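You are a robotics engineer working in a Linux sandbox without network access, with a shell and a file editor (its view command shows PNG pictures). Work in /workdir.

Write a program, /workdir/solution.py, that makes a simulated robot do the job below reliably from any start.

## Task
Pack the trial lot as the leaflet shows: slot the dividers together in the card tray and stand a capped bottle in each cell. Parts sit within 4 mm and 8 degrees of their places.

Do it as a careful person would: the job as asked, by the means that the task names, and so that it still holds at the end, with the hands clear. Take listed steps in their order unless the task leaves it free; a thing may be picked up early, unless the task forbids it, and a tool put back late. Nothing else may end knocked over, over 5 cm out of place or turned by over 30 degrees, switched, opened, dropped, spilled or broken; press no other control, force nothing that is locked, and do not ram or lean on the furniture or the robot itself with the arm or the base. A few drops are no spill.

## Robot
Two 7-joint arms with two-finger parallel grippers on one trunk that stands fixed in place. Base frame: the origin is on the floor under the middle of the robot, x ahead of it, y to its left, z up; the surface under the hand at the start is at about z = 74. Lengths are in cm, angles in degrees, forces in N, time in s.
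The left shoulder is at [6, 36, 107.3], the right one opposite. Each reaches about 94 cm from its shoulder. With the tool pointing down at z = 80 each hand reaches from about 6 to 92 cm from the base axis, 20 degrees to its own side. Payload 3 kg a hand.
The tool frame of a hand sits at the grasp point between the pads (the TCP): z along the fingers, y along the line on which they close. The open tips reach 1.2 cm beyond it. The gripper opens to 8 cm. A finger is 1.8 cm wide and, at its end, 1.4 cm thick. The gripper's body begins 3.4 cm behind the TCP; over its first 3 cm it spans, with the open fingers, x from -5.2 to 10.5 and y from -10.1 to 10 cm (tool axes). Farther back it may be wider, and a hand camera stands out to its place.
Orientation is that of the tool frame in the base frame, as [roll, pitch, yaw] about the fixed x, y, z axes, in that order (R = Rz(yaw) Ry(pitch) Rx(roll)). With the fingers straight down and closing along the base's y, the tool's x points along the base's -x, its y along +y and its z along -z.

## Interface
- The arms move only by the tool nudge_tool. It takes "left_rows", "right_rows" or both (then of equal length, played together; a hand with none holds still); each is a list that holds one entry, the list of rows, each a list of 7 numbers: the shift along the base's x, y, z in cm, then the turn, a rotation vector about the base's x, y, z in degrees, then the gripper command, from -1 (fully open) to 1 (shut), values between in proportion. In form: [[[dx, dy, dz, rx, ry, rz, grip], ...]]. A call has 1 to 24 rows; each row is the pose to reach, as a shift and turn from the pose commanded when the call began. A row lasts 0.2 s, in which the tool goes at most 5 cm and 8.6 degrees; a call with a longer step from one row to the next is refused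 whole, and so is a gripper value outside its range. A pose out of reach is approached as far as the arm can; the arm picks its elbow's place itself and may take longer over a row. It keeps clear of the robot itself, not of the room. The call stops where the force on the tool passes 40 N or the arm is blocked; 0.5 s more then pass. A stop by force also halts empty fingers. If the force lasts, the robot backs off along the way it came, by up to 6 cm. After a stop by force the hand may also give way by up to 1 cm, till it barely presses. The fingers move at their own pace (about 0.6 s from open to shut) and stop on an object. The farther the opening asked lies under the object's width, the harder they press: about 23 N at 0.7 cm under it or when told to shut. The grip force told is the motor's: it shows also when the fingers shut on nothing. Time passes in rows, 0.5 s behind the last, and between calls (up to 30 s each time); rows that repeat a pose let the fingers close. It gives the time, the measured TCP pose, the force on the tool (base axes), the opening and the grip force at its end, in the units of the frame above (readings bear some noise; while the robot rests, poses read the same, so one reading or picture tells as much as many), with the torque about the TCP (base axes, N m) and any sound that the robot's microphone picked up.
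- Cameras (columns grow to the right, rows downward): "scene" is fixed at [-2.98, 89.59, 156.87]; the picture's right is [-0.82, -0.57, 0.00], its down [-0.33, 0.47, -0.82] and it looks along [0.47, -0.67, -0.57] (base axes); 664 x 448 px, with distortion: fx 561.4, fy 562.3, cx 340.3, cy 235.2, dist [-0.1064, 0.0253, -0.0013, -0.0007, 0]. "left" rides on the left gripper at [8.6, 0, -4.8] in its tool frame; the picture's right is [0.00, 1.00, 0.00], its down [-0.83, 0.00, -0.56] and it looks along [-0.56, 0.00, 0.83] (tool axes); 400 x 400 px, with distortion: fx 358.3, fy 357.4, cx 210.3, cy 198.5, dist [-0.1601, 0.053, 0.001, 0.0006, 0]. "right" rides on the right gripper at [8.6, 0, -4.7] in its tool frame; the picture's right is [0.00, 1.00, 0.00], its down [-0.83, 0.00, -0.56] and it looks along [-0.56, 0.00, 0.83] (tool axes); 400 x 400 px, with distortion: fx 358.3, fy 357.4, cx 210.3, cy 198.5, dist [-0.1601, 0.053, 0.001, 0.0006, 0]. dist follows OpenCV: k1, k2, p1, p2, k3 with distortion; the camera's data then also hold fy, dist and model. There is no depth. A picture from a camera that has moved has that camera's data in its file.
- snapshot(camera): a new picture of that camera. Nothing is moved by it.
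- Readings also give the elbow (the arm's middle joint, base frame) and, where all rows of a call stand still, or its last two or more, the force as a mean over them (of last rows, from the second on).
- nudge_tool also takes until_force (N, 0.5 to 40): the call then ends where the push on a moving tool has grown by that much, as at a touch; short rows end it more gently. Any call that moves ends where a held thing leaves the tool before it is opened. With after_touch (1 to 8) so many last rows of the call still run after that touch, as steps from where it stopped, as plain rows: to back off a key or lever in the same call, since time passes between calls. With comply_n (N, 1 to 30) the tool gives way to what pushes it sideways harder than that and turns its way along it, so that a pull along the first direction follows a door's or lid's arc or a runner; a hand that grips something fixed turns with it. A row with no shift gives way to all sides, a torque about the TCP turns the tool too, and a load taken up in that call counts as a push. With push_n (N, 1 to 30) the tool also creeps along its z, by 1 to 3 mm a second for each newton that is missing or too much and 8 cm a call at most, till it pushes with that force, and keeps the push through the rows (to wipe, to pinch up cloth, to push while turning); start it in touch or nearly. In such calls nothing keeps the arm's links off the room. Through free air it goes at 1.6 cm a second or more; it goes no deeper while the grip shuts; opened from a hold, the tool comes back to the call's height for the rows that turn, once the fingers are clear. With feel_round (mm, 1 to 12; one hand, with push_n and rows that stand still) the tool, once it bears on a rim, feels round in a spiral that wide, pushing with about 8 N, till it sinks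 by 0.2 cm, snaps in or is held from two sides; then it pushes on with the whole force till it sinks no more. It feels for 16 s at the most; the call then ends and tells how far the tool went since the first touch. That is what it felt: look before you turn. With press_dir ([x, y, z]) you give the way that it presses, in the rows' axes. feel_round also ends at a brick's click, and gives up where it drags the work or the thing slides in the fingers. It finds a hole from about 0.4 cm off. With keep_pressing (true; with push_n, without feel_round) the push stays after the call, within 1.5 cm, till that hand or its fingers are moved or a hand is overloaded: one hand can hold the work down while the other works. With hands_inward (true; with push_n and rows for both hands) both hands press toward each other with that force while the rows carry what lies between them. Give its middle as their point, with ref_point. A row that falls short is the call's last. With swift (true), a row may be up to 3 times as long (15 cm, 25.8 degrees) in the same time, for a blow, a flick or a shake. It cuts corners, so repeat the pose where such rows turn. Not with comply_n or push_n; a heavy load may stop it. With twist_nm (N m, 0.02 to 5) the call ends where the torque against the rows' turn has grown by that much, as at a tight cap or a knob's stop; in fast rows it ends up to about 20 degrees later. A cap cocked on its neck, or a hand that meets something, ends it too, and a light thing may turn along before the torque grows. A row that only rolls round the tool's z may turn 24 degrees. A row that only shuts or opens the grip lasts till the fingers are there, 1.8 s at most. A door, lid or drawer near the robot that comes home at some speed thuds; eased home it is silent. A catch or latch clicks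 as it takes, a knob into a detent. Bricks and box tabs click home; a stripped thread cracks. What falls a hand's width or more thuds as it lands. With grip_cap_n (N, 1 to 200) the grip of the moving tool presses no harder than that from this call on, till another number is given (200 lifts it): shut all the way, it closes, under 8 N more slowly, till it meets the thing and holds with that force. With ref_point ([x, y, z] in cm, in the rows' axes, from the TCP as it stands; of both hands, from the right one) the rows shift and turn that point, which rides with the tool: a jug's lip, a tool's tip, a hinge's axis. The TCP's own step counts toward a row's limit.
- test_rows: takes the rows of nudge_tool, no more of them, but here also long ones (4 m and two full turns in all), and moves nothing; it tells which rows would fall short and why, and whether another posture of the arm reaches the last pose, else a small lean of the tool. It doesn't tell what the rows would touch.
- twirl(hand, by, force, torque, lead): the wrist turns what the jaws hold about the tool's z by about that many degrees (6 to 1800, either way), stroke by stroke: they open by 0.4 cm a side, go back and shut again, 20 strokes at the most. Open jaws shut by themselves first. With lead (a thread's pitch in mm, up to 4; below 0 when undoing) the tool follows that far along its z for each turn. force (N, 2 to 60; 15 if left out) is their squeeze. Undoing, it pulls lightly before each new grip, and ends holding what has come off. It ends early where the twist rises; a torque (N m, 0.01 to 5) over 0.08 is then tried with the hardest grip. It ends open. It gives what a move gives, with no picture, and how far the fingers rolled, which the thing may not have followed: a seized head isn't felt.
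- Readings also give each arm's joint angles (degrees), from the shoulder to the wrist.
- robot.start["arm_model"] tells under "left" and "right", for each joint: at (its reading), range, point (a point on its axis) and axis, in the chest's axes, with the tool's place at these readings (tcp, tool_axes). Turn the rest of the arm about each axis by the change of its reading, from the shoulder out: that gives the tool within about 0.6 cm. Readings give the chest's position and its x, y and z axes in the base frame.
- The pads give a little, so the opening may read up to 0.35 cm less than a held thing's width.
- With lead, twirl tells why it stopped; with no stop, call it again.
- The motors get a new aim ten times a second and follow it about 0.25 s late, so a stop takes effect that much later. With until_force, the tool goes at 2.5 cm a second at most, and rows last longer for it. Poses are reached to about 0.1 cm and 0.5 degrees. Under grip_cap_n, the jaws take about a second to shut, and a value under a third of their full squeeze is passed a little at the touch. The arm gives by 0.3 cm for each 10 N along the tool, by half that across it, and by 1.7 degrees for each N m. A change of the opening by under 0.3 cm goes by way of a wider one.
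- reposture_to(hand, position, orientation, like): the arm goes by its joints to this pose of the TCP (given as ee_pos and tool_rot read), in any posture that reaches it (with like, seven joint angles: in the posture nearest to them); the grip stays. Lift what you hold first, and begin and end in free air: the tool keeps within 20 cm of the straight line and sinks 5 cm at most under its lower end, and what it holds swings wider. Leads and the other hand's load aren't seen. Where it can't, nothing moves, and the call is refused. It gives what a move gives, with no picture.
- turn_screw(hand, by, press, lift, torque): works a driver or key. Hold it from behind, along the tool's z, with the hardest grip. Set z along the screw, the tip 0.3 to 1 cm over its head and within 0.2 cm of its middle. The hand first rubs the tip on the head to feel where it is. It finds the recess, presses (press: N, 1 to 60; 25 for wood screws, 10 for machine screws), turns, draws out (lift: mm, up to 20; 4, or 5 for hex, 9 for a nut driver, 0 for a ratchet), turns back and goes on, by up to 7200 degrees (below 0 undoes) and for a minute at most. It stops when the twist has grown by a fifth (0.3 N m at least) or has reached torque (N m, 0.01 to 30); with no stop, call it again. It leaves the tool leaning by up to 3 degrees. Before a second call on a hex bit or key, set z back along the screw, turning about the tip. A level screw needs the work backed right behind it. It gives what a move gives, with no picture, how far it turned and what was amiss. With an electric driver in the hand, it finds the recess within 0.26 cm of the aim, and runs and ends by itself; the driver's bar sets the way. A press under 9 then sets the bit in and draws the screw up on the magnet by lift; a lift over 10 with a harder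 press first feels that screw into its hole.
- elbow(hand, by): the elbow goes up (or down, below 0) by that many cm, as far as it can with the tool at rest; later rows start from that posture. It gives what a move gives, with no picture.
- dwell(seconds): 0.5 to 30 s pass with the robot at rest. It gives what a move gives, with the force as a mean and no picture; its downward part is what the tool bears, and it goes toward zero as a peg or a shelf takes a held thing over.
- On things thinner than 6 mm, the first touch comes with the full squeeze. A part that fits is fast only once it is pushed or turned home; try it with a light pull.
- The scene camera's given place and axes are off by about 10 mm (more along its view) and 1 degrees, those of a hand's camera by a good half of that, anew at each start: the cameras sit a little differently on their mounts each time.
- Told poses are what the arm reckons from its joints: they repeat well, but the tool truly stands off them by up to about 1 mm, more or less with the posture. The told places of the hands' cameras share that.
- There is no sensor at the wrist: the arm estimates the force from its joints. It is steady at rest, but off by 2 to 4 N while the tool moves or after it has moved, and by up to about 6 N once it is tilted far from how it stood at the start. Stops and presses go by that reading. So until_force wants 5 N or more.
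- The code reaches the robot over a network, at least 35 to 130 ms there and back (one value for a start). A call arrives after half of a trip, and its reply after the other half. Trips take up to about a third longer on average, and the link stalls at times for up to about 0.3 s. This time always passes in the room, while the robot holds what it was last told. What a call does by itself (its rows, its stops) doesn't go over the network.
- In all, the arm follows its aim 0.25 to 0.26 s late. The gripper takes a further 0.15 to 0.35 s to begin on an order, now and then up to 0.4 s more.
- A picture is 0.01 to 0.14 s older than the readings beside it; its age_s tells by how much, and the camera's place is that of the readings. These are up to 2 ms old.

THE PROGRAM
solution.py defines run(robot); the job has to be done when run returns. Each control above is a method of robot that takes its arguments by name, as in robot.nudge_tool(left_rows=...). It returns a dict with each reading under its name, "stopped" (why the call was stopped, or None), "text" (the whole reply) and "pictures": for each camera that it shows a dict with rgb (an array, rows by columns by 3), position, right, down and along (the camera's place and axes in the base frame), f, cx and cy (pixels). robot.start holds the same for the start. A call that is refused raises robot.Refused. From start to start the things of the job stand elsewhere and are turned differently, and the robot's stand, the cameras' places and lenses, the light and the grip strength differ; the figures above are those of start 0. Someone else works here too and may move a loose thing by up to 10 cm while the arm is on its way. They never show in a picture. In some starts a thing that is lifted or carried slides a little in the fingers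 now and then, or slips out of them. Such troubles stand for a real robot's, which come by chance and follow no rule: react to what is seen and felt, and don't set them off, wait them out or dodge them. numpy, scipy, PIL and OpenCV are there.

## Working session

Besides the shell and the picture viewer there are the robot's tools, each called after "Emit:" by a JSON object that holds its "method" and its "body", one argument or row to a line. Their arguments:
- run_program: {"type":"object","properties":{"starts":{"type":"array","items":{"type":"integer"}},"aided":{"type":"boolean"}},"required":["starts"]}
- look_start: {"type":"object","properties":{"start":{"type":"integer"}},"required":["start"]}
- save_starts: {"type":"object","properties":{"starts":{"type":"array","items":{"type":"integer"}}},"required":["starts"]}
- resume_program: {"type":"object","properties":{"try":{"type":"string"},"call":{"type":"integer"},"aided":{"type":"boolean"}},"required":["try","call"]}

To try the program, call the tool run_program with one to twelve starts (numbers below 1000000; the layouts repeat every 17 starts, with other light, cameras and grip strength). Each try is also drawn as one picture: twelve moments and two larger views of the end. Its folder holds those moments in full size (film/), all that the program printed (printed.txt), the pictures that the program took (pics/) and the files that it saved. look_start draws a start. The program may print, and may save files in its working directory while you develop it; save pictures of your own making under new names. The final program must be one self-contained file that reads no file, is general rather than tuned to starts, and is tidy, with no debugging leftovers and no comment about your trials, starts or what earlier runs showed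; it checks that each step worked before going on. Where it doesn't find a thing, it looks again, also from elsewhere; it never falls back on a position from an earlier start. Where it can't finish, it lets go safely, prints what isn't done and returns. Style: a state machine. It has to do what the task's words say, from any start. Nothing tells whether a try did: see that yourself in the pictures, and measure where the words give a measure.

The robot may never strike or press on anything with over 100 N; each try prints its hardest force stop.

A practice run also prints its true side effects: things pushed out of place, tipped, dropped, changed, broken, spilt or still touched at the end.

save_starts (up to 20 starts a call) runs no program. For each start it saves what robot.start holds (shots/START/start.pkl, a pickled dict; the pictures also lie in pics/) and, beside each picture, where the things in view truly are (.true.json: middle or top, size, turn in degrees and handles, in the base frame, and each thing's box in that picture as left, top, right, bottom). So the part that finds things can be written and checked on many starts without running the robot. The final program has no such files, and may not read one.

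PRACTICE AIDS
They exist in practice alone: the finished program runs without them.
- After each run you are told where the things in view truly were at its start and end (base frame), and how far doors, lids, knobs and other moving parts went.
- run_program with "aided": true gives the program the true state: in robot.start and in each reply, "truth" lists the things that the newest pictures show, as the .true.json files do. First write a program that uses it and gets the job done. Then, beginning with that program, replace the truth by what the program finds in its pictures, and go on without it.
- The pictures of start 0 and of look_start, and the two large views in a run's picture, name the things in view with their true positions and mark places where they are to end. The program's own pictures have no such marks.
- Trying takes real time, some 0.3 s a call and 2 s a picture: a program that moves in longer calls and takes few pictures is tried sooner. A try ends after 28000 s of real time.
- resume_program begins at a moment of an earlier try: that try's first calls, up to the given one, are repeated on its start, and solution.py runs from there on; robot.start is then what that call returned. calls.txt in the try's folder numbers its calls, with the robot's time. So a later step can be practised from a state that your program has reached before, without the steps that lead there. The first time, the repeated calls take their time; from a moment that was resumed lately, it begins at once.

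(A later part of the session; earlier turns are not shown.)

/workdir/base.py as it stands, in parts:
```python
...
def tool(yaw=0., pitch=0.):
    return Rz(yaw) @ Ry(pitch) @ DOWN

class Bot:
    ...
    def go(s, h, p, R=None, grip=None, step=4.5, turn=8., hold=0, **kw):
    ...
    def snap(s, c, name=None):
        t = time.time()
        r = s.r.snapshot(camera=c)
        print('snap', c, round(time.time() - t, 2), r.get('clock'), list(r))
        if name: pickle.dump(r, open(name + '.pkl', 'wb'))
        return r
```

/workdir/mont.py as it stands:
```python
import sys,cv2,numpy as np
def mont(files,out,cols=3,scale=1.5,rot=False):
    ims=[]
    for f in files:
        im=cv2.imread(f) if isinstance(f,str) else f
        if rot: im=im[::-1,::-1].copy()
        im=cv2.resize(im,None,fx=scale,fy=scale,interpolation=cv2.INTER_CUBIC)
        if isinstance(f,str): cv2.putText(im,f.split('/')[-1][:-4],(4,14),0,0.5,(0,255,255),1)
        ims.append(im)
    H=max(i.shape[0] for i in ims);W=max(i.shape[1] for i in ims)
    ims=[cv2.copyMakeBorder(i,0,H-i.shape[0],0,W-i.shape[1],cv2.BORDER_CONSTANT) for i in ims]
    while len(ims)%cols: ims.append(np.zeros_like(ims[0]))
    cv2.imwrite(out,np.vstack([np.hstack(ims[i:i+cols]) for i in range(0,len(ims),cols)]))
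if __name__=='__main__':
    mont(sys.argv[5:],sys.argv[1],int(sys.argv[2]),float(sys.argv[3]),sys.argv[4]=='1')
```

View /workdir/tmp/a.png

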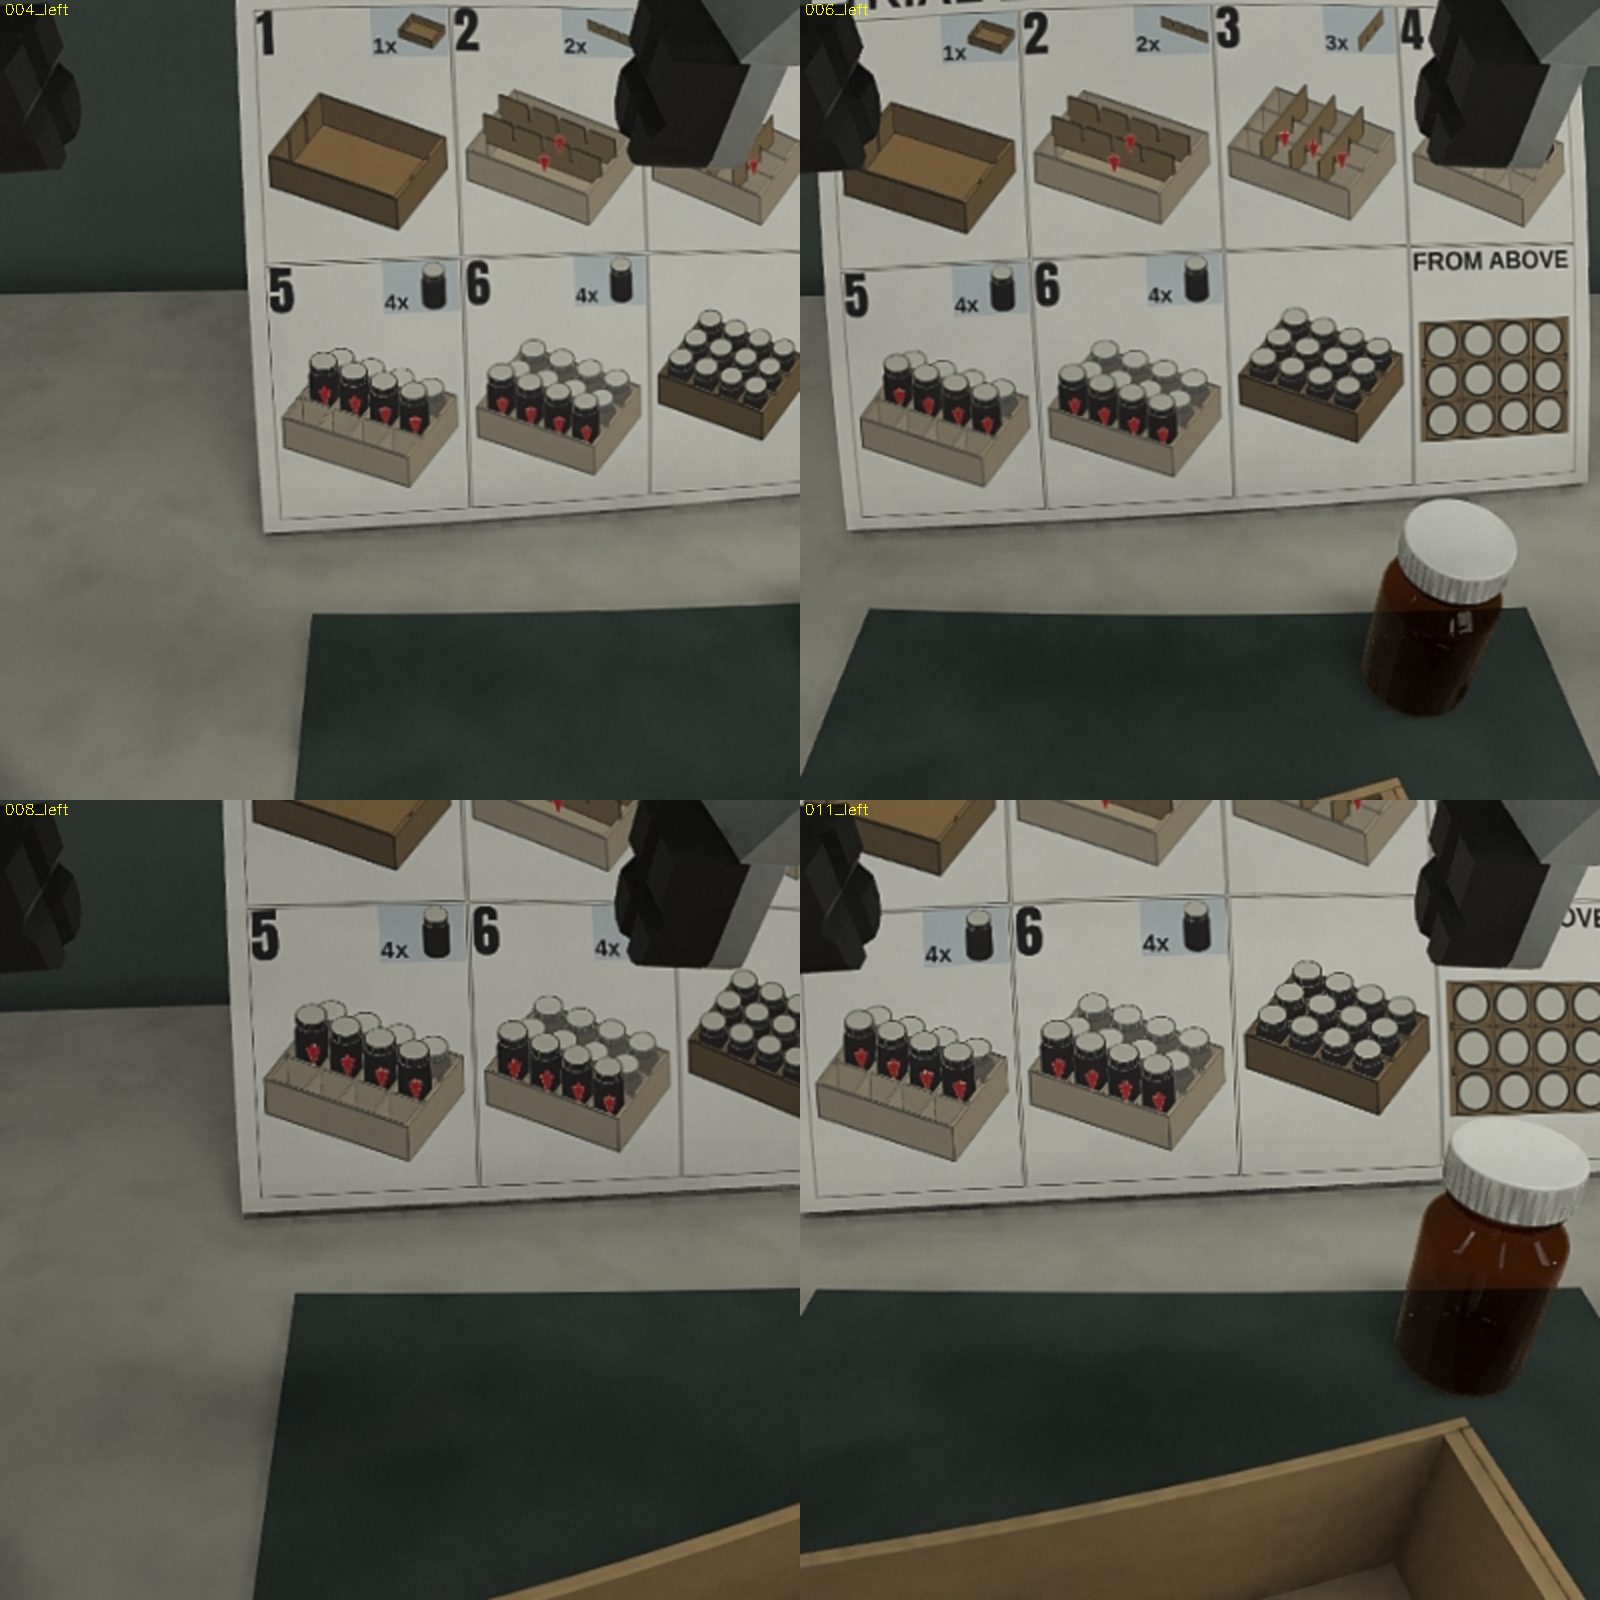

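View /workdir/tmp/b.png

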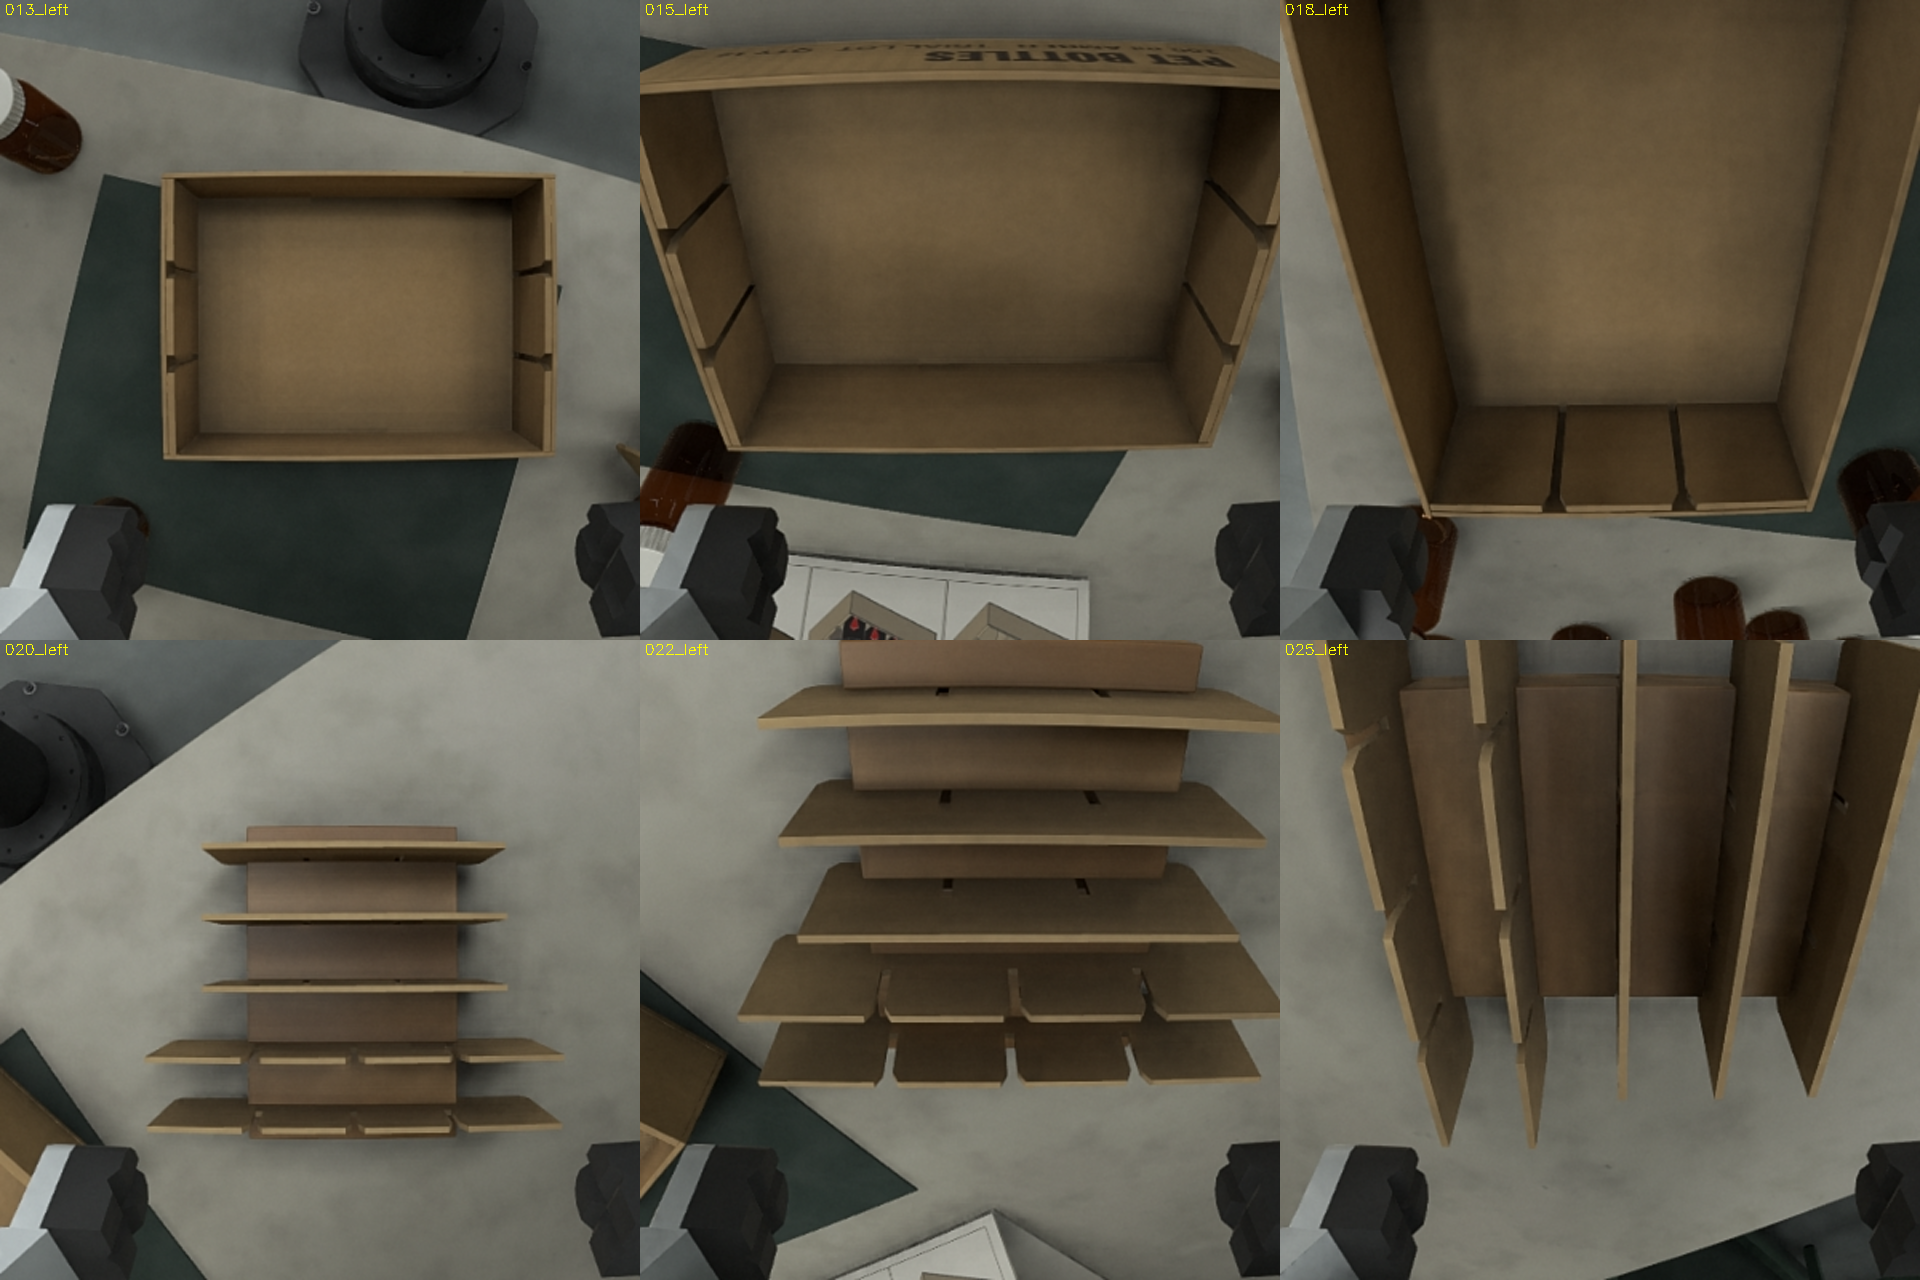

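```bash
cd /workdir; cat base.py > solution.py; cat >> solution.py <<'E'

def rows_to(b,h,ps):
    p0,R0=b.cmd[h]
    return [[*map(float,np.array(p)-p0),*map(float,Rot.from_matrix(R@R0.T).as_rotvec(degrees=True)),-1.] for p,R in ps]
def things(r,n): return [t for t in r['truth'] if n in t['name']] if isinstance(r['truth'],list) else r['truth']
def run(robot):
    b = Bot(robot)
    print(type(robot.start['truth']), str(robot.start['truth'])[:300])
    t=time.time()
    r=robot.test_rows(left_rows=[rows_to(b,'left',[([70,20,90],tool()),([80,20,82],tool()),([84,20,82],tool()),([86,20,82],tool()),([88,20,82],tool())])])
    print(time.time()-t,{k:v for k,v in r.items() if k!='truth'})
    r=robot.test_rows(left_rows=[rows_to(b,'left',[([70,20,90],tool()),([80,20,82],tool())])])
    print({k:v for k,v in r.items() if k!='truth'})
    r=robot.test_rows(left_rows=[rows_to(b,'left',[([70,20,90],tool(90)),([70,20,90],tool(170))])])
    print({k:v for k,v in r.items() if k!='truth'})
    b.go('right',[40,-45,105],tool())
    T=np.array([55.8,-2.1]); ty=-76
    def ins(src,dst,yaw,tag):
        b.go('left',[*src,90],tool(-125+180),grip=0.45)
        for i in range(2): b.go('left',[*src,90],hold=1)
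        b.go('left',[*src,83]); b.snap('left',tag+'0')
        b.go('left',[*src,80.2],step=1,until_force=6)
        r=b.go('left',[*src,80.2],grip=1,hold=2); print(r['left_grip_force'])
        b.snap('left',tag+'1')
        b.go('left',[*src,90],step=1.5)
        r=b.snap('left',tag+'2'); print(things(r,'divider'))
        b.go('left',[*dst,90],tool(yaw),step=3)
        b.go('left',[*dst,87],step=3,hold=2)
        r=b.snap('left',tag+'3'); print(things(r,'divider'))
        b.snap('scene'); b.snap('right',tag+'r')
        for z in (85.5,84,82,80.3,79.9,79.7):
            r=b.go('left',[*dst,z],step=0.5,until_force=6)
            if r['stopped']: print(r['text']); break
        b.snap('left',tag+'4')
        b.go('left',b.cmd['left'][0],grip=0.5,hold=1)
        b.go('left',[*dst,90]); r=b.snap('left',tag+'5'); print(things(r,'divider'),things(r,'tray'))
    u=np.array([math.cos(math.radians(ty)),math.sin(math.radians(ty))]); v=np.array([-u[1],u[0]])
    b.go('right',[40,-25,92],tool(55,-20))
    ins([66.1,25.7],T+2.62*v,-76,'a')
    ins([63.1,27.8],T-2.62*v,-76,'b')
    ins([60.2,29.9],T+5.25*u,14,'c')
    ins([57.2,32.0],T,14,'d')
    ins([54.3,34.0],T-5.25*u,14,'e')
    b.go('right',[40,-45,105],tool())
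    b.go('left', [60, -2, 96], tool(14, 34)); b.snap('left', 'top')
    b.go('left', [53, -2, 90], tool(14, 0)); b.snap('left', 'top2')
E
```

```text
(no output)
```

Emit:
{"method": "run_program", "body": {
  "starts": [0],
  "aided": true
}}

```text
start 0: the program ran to its end; ended at 135 s after 133 calls; force stops 0; side effects: none; picture: runs/003_start0/film.png
truly, at the start (base frame, cm): card tray middle [55.8, -2.1, 77.4], turned -76.0 degrees; short divider middle [54.3, 34.0, 77.7], turned -125.0 degrees; short divider middle [57.2, 32.0, 77.7], turned -125.0 degrees; short divider middle [60.2, 29.9, 77.7], turned -125.0 degrees; long divider middle [63.1, 27.8, 77.7], turned -125.0 degrees; long divider middle [66.1, 25.7, 77.7], turned -125.0 degrees; capped bottle middle [68.7, -28.7, 78.4], turned -97.0 degrees; capped bottle middle [49.2, -25.3, 78.4], turned -100.0 degrees; capped bottle middle [50.8, -42.1, 78.4], turned -82.0 degrees; capped bottle middle [58.8, -54.7, 78.4], turned 163.0 degrees; capped bottle middle [61.6, -37.2, 78.4], turned 2.0 degrees; capped bottle middle [69.5, -51.9, 78.4], turned 97.0 degrees; capped bottle middle [73.9, -14.4, 78.6], turned 38.0 degrees; capped bottle middle [86.3, -50.4, 78.4], turned 153.0 degrees; capped bottle middle [75.5, -32.3, 78.4], turned -9.0 degrees; capped bottle middle [83.5, -35.9, 78.4], turned -80.0 degrees
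truly, at the end (base frame, cm): card tray middle [55.8, -2.1, 77.4], turned -76.0 degrees; short divider middle [54.5, 3.0, 77.5], turned -166.0 degrees; short divider middle [55.8, -2.1, 77.5], turned -166.0 degrees; short divider middle [57.1, -7.2, 77.5], turned -165.0 degrees; long divider middle [53.3, -2.7, 77.5], turned 104.0 degrees; long divider middle [58.3, -1.4, 77.5], turned 104.0 degrees; capped bottle middle [68.7, -28.7, 78.4], turned -97.0 degrees; capped bottle middle [49.2, -25.3, 78.4], turned -100.0 degrees; capped bottle middle [50.8, -42.1, 78.4], turned -82.0 degrees; capped bottle middle [58.8, -54.7, 78.4], turned 163.0 degrees; capped bottle middle [61.6, -37.2, 78.4], turned 2.0 degrees; capped bottle middle [69.5, -51.9, 78.4], turned 97.0 degrees; capped bottle middle [73.9, -14.4, 78.6], turned 38.0 degrees; capped bottle middle [86.3, -50.4, 78.4], turned 153.0 degrees; capped bottle middle [75.5, -32.3, 78.4], turned -9.0 degrees; capped bottle middle [83.5, -35.9, 78.4], turned -80.0 degrees
5, -6.5, 30.0, 52.6]
left_elbow: [26.51, 24.2, 129.8]
right_ee_pos: [40.03, -25.01, 92.01]
right_tool_rot: [179.8, 20.3, -125.1]
right_wrist_force: [-2.8, 0.6, 0.6]
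right_ft_torque: [-0.13, -0.44, -0.19]
right_opening: 8.0
right_grip_force: 0.1
right_joint angles: [40.3, -22.7, -27.0, 172.5, 14.4, 13.0, -54.8]
right_elbow: [4.32, -42.4, 139.29]
left joints allow a turn about the tool's z of: [300.0, -110.0]
chest position: [-0.02, 0.01, 107.31]
chest axes: [[1.0, 0.0, 0.0], [0.0, 1.0, 0.0], [0.0, 0.0, 1.0]]
stopped in row 1 (left hand): the force on the tool changed by as much as was asked; the commanded pose now lies on the row's line, as far along as the tool got
snap left 0.46 None ['stopped', 'text', 'taken', 'truth', 'pictures']
go left [54.52  3.04 79.99] got [54.52, 3.05, 79.99] [-180.0, 0.0, -166.0] [-1.6, -0.8, -1.4] 2.07 None [] 0.82 127.4
go left [54.52991005  2.99405256 90.        ] got [54.51, 3.05, 90.01] [-180.0, 0.0, -166.0] [-2.2, -0.4, -1.9] 2.07 None [] 1.28 128.5
snap left 0.55 None ['stopped', 'text', 'taken', 'truth', 'pictures']
[{'name': 'short divider', 'centre': [54.5, 3.0, 77.5], 'size': [15.3, 0.3, 5.8], 'yaw': -166.0, 'tilt': 0, 'foot_top_z': [74.6, 80.4]}, {'name': 'short divider', 'centre': [55.8, -2.1, 77.5], 'size': [15.3, 0.3, 5.8], 'yaw': -166.0, 'tilt': 0, 'foot_top_z': [74.6, 80.4]}, {'name': 'short divider', 'centre': [57.1, -7.2, 77.5], 'size': [15.3, 0.3, 5.8], 'yaw': -165.0, 'tilt': 0, 'foot_top_z': [74.6, 80.4]}, {'name': 'long divider', 'centre': [53.3, -2.7, 77.5], 'size': [21.4, 0.3, 5.8], 'yaw': 104.0, 'tilt': 0, 'foot_top_z': [74.6, 80.4]}, {'name': 'long divider', 'centre': [58.3, -1.4, 77.5], 'size': [21.4, 0.3, 5.8], 'yaw': 104.0, 'tilt': 0, 'foot_top_z': [74.6, 80.4]}, {'name': 'divider stand', 'centre': [60.2, 29.9, 75.3], 'size': [12.0, 18.0, 2.6], 'yaw': -125.0, 'tilt': 0, 'foot_top_z': [74.0, 76.6]}] [{'name': 'card tray', 'centre': [55.8, -2.1, 77.4], 'size': [22.1, 16.1, 6.4],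 'yaw': -76.0, 'tilt': 0, 'foot_top_z': [74.2, 80.6]}]
go right [ 40. -45. 105.] got [40.01, -45.08, 105.04] [179.9, 0.5, 179.9] [-1.4, -0.8, 0.6] 8.0 None [] 1.1 131.0
go left [60. -2. 96.] got [59.98, -2.0, 95.97] [-179.7, -34.0, -166.1] [-2.7, -0.5, -0.5] 2.07 None [] 0.95 132.7
snap left 0.59 None ['stopped', 'text', 'taken', 'truth', 'pictures']
go left [53. -2. 90.] got [53.03, -2.02, 90.03] [-179.8, 0.0, -166.1] [-1.3, 0.3, 0.3] 2.07 None [] 1.16 134.5
snap left 0.72 None ['stopped', 'text', 'taken', 'truth', 'pictures']
```

```bash
cd /workdir; grep -v "^snap\|^right_\|^chest\|^left_\|^clock" runs/003_start0/printed.txt | cut -c1-900 | head -42 | cut -c1-700; grep -n "force on the tool" runs/003_start0/printed.txt | grep "^[0-9]*:go" | cut -c1-170; ls runs/003_start0/pics | grep png | tr '\n' ' '
```

```text
<class 'list'> [{'name': 'card tray', 'centre': [55.8, -2.1, 77.4], 'size': [22.1, 16.1, 6.4], 'yaw': -76.0, 'tilt': 0, 'foot_top_z': [74.2, 80.6]}, {'name': 'short divider', 'centre': [54.3, 34.0, 77.7], 'size': [15.3, 0.3, 5.8], 'yaw': -125.0, 'tilt': 0, 'foot_top_z': [74.8, 80.6]}, {'name': 'short divider', 'ce
0.46962928771972656 {'stopped': None, 'text': 'left hand would fall short: row 4, 5 (row 4: the arm is stretched; short by 1.0 cm and 0.0 degrees; no clear posture reaches the last pose from here; it does with the tool turned by [0.0, -30.0, 0.0] degrees about the base axes)', 'left hand would fall short': 'row 4, 5 (row 4: the arm is stretched; short by 1.0 cm and 0.0 degrees; no clear posture reaches the last pose from here; it does with the tool turned by [0.0, -30.0, 0.0] degrees about the base axes)', 'pictures': {}}
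{'stopped': None, 'text': 'every row is in reach', 'every row is in reach': '', 'pictures': {}}
{'stopped': None, 'text': 'left hand would fall short: row 2 (row 2: joint 7 at its end (1 is at the shoulder); short by 0.0 cm and 28.0 degrees; another posture of the arm reaches the last pose)', 'left hand would fall short': 'row 2 (row 2: joint 7 at its end (1 is at the shoulder); short by 0.0 cm and 28.0 degrees; another posture of the arm reaches the last pose)', 'pictures': {}}
go right [ 40. -45. 105.] got [39.96, -44.97, 105.01] [179.8, 0.1, 180.0] [-1.0, -0.1, 1.2] 8.0 None [] 0.73 1.3
go right [ 40. -25.  92.] got [40.01, -25.0, 92.03] [179.9, 20.2, -125.0] [-0.8, -0.1, 0.9] 8.0 None [] 1.46 3.5
go left [66.1 25.7 90. ] got [66.12, 25.77, 90.01] [-179.8, -0.1, -124.7] [-1.8, -0.9, -1.2] 2.22 None [] 1.24 5.5
go left [66.1 25.7 90. ] got [66.07, 25.73, 89.99] [-179.8, 0.1, -125.0] [-1.8, -0.4, -0.6] 2.22 None [] 0.89 6.4
go left [66.1 25.7 90. ] got [66.07, 25.73, 89.99] [-179.8, 0.1, -125.0] [-2.0, -0.1, -0.6] 2.22 None [] 0.45 7.4
go left [66.1 25.7 83. ] got [66.14, 25.67, 83.07] [-180.0, -0.1, -125.0] [-1.0, 0.2, -0.7] 2.22 None [] 0.5 8.3
go left [66.1 25.7 80.2] got [66.11, 25.66, 80.22] [-180.0, -0.1, -125.0] [0.6, -0.6, -0.8] 2.22 None [] 1.04 10.0
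go left [66.1 25.7 80.2] got [66.11, 25.66, 80.23] [-180.0, -0.1, -125.0] [-0.6, 0.3, -0.6] 0.27 None [] 1.59 11.6
23.9
go left [66.1 25.7 90. ] got [66.12, 25.73, 90.06] [-180.0, 0.0, -125.0] [-1.9, 1.1, -1.4] 0.27 None [] 2.87 13.6
[{'name': 'short divider', 'centre': [54.3, 34.0, 77.7], 'size': [15.3, 0.3, 5.8], 'yaw': -125.0, 'tilt': 0, 'foot_top_z': [74.8, 80.6]}, {'name': 'short divider', 'centre': [57.3, 31.9, 77.7], 'size': [15.3, 0.3, 5.8], 'yaw': -125.0, 'tilt': 0, 'foot_top_z': [74.8, 80.6]}, {'name': 'short divider', 'centre': [60.2, 29.9, 77.7], 'size': [15.3, 0.3, 5.8], 'yaw': -125.0, 'tilt': 0, 'foot_top_z': [74.8, 80.6]}, {'name': 'long divider', 'centre': [63.2, 27.8, 77.7], 'size': [21.4, 0.3, 5.8], 'yaw': -125.0, 'tilt': 0, 'foot_top_z': [74.8, 80.6]}, {'name': 'long divider', 'centre': [66.1, 25.7, 87.6], 'size': [21.4, 0.3, 5.8], 'yaw': -125.0, 'tilt': 0, 'foot_top_z': [84.7, 90.5]}]
go left [58.3421748  -1.46616463 90.        ] got [58.26, -1.51, 89.93] [180.0, 0.3, 104.1] [-0.6, 0.9, -0.6] 0.27 None [] 5.85 17.8
go left [58.3421748  -1.46616463 87.        ] got [58.35, -1.43, 86.98] [-179.9, -0.1, 104.2] [-1.8, 0.4, -1.2] 0.27 None [] 1.5 18.9
[{'name': 'short divider', 'centre': [54.3, 34.0, 77.7], 'size': [15.3, 0.3, 5.8], 'yaw': -125.0, 'tilt': 0, 'foot_top_z': [74.8, 80.6]}, {'name': 'short divider', 'centre': [57.3, 31.9, 77.7], 'size': [15.3, 0.3, 5.8], 'yaw': -125.0, 'tilt': 0, 'foot_top_z': [74.8, 80.6]}, {'name': 'short divider', 'centre': [60.2, 29.9, 77.7], 'size': [15.3, 0.3, 5.8], 'yaw': -125.0, 'tilt': 0, 'foot_top_z': [74.8, 80.6]}, {'name': 'long divider', 'centre': [63.2, 27.8, 77.7], 'size': [21.4, 0.3, 5.8], 'yaw': -125.0, 'tilt': 0, 'foot_top_z': [74.8, 80.6]}, {'name': 'long divider', 'centre': [58.4, -1.5, 84.5], 'size': [21.4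, 0.3, 5.8], 'yaw': 104.0, 'tilt': 0, 'foot_top_z': [81.6, 87.4]}]
go left [58.3421748  -1.46616463 85.5       ] got [58.34, -1.48, 85.45] [-179.9, -0.1, 104.2] [0.9, -1.5, -2.3] 0.27 None [] 1.11 20.2
go left [58.3421748  -1.46616463 84.        ] got [58.36, -1.47, 84.0] [-179.9, -0.1, 104.1] [-3.0, 0.0, -0.9] 0.27 None [] 1.31 21.4
go left [58.3421748  -1.46616463 82.        ] got [58.37, -1.46, 81.99] [-179.9, -0.1, 104.2] [-2.5, 0.3, 0.9] 0.27 None [] 1.61 22.7
go left [58.3421748  -1.46616463 80.3       ] got [58.33, -1.51, 80.31] [-179.9, -0.1, 104.2] [-1.6, 1.6, 0.9] 0.27 None [] 1.42 24.1
go left [58.3421748  -1.46616463 79.9       ] got [58.36, -1.51, 80.02] [-179.9, -0.1, 104.2] [-1.7, 0.7, 2.2] 0.27 None [] 1.21 24.8
go left [58.3421748  -1.46616463 79.7       ] got [58.35, -1.51, 80.03] [-179.9, -0.1, 104.2] [-1.3, 0.6, 1.5] 0.27 stopped in row 1 (left hand): the force on the tool changed by as much as was asked; the commanded pose now lies on the row's line, as far along as the tool got [] 1.32 25.9
left joints allow a turn about the tool's z of: [200.0, -190.0]
stopped in row 1 (left hand): the force on the tool changed by as much as was asked; the commanded pose now lies on the row's line, as far along as the tool got
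go left [58.35 -1.51 80.03] got [58.35, -1.51, 80.02] [-179.9, -0.1, 104.2] [-0.3, 0.1, 0.8] 1.99 None [] 1.04 27.3
go left [58.3421748  -1.46616463 90.        ] got [58.36, -1.38, 89.99] [-179.9, -0.1, 104.2] [-1.6, -1.2, -0.6] 1.99 None [] 0.69 28.4
[{'name': 'short divider', 'centre': [54.3, 34.0, 77.7], 'size': [15.3, 0.3, 5.8], 'yaw': -125.0, 'tilt': 0, 'foot_top_z': [74.8, 80.6]}, {'name': 'short divider', 'centre': [57.3, 31.9, 77.7], 'size': [15.3, 0.3, 5.8], 'yaw': -125.0, 'tilt': 0, 'foot_top_z': [74.8, 80.6]}, {'name': 'short divider', 'centre': [60.2, 29.9, 77.7], 'size': [15.3, 0.3, 5.8], 'yaw': -125.0, 'tilt': 0, 'foot_top_z': [74.8, 80.6]}, {'name': 'long divider', 'centre': [63.2, 27.8, 77.7], 'size': [21.4, 0.3, 5.8], 'yaw': -125.0, 'tilt': 0, 'foot_top_z': [74.8, 80.6]}, {'name': 'long divider', 'centre': [58.4, -1.5, 77.5], 'size': [21.4, 0.3, 5.8], 'yaw': 104.0, 'tilt': 0, 'foot_top_z': [74.6, 80.4]}, {'name': 'divider
go left [63.1 27.8 90. ] got [63.1, 27.79, 89.99] [179.7, 0.0, -125.1] [-1.0, 0.9, -0.4] 2.18 None [] 2.19 32.4
go left [63.1 27.8 90. ] got [63.1, 27.8, 89.95] [179.7, 0.0, -125.3] [-0.8, 1.6, 0.2] 2.18 None [] 0.83 33.4
go left [63.1 27.8 90. ] got [63.1, 27.8, 89.95] [179.7, 0.0, -125.3] [-0.9, 1.4, 0.1] 2.18 None [] 0.48 34.3
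go left [63.1 27.8 83. ] got [63.13, 27.87, 82.99] [179.7, 0.0, -125.3] [-0.7, 0.1, 0.8] 2.18 None [] 0.59 35.3
go left [63.1 27.8 80.2] got [63.1, 27.85, 80.22] [179.7, 0.0, -125.3] [-1.9, 0.1, -2.0] 2.18 None [] 0.85 37.0
go left [63.1 27.8 80.2] got [63.1, 27.86, 80.2] [179.7, 0.0, -125.3] [-1.1, -0.5, -1.7] 0.27 None [] 1.47 38.5
22.5
go left [63.1 27.8 90. ] got [63.1, 27.83, 90.0] [179.7, 0.0, -125.3] [0.5, 2.1, -1.8] 0.27 None [] 2.03 40.5
[{'name': 'short divider', 'centre': [54.3, 34.0, 77.7], 'size': [15.3, 0.3, 5.8], 'yaw': -125.0, 'tilt': 0, 'foot_top_z': [74.8, 80.6]}, {'name': 'short divider', 'centre': [57.2, 32.0, 77.7], 'size': [15.3, 0.3, 5.8], 'yaw': -125.0, 'tilt': 0, 'foot_top_z': [74.8, 80.6]}, {'name': 'short divider', 'centre': [60.2, 29.9, 77.7], 'size': [15.3, 0.3, 5.8], 'yaw': -125.0, 'tilt': 0, 'foot_top_z': [74.8, 80.6]}, {'name': 'long divider', 'centre': [63.1, 27.8, 87.5], 'size': [21.4, 0.3, 5.8], 'yaw': -125.0, 'tilt': 0, 'foot_top_z': [84.6, 90.4]}, {'name': 'long divider', 'centre': [58.4, -1.5, 77.5], 'size': [21.4, 0.3, 5.8], 'yaw': 104.0, 'tilt': 0, 'foot_top_z': [74.6, 80.4]}, {'name': 'divider
go left [53.2578252  -2.73383537 90.        ] got [53.26, -2.72, 89.98] [179.8, 0.0, 104.1] [-1.8, 2.3, -0.6] 0.27 None [] 4.76 44.7
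go left [53.2578252  -2.73383537 87.        ] got [53.28, -2.73, 86.97] [179.8, 0.0, 103.6] [0.1, 1.7, -3.4] 0.27 None [] 1.5 45.8
[{'name': 'short divider', 'centre': [54.3, 34.0, 77.7], 'size': [15.3, 0.3, 5.8], 'yaw': -125.0, 'tilt': 0, 'foot_top_z': [74.8, 80.6]}, {'name': 'short divider', 'centre': [57.2, 32.0, 77.7], 'size': [15.3, 0.3, 5.8], 'yaw': -125.0, 'tilt': 0, 'foot_top_z': [74.8, 80.6]}, {'name': 'short divider', 'centre': [60.2, 29.9, 77.7], 'size': [15.3, 0.3, 5.8], 'yaw': -125.0, 'tilt': 0, 'foot_top_z': [74.8, 80.6]}, {'name': 'long divider', 'centre': [53.3, -2.7, 84.5], 'size': [21.4, 0.3, 5.8], 'yaw': 104.0, 'tilt': 0, 'foot_top_z': [81.5, 87.4]}, {'name': 'long divider', 'centre': [58.4, -1.5, 77.5], 'size': [21.4, 0.3, 5.8], 'yaw': 104.0, 'tilt': 0, 'foot_top_z': [74.6, 80.4]}, {'name': 'divider 
go left [53.2578252  -2.73383537 85.5       ] got [53.26, -2.75, 85.47] [179.8, 0.0, 103.6] [-1.1, -1.7, -0.7] 0.27 None [] 1.19 47.1
30:go left [58.3421748  -1.46616463 79.7       ] got [58.35, -1.51, 80.03] [-179.9, -0.1, 104.2] [-1.3, 0.6, 1.5] 0.27 stopped in row 1 (left hand): the force on the tool
79:go left [53.2578252  -2.73383537 79.9       ] got [53.28, -2.71, 80.02] [179.8, 0.0, 103.6] [-1.8, -0.8, -1.8] 0.27 stopped in row 1 (left hand): the force on the tool
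158:go left [55.8 -2.1 79.7] got [55.8, -2.12, 79.97] [179.9, 0.1, -165.8] [-2.1, -0.8, -0.8] 0.23 stopped in row 1 (left hand): the force on the tool changed by as much 
207:go left [54.52991005  2.99405256 79.9       ] got [54.52, 3.04, 79.99] [-180.0, 0.0, -166.0] [-1.5, -0.9, -0.9] 0.23 stopped in row 1 (left hand): the force on the to
000_left.png 000_right.png 000_scene.png 011_left.png 015_left.png 017_left.png 021_left.png 022_scene.png 023_right.png 031_left.png 034_left.png 040_left.png 044_left.png 046_left.png 050_left.png 051_scene.png 052_right.png 059_left.png 062_left.png 068_left.png 072_left.png 074_left.png 078_left.png 079_scene.png 080_right.png 088_left.png 091_left.png 097_left.png 101_left.png 103_left.png 107_left.png 108_scene.png 109_right.png 117_left.png 120_left.png 126_left.png 130_left.png 132_left.png 135_left.png 136_scene.png 137_right.png 143_left.png 147_left.png 150_left.png 153_left.png 
```

```bash
cd /workdir; P=runs/003_start0/pics; python3 mont.py tmp/a.png 4 1.2 0 $P/011_left.png $P/015_left.png $P/021_left.png $P/023_right.png $P/031_left.png $P/034_left.png $P/074_left.png $P/078_left.png $P/080_right.png $P/088_left.png $P/150_left.png $P/153_left.png
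```

```text
(no output)
```

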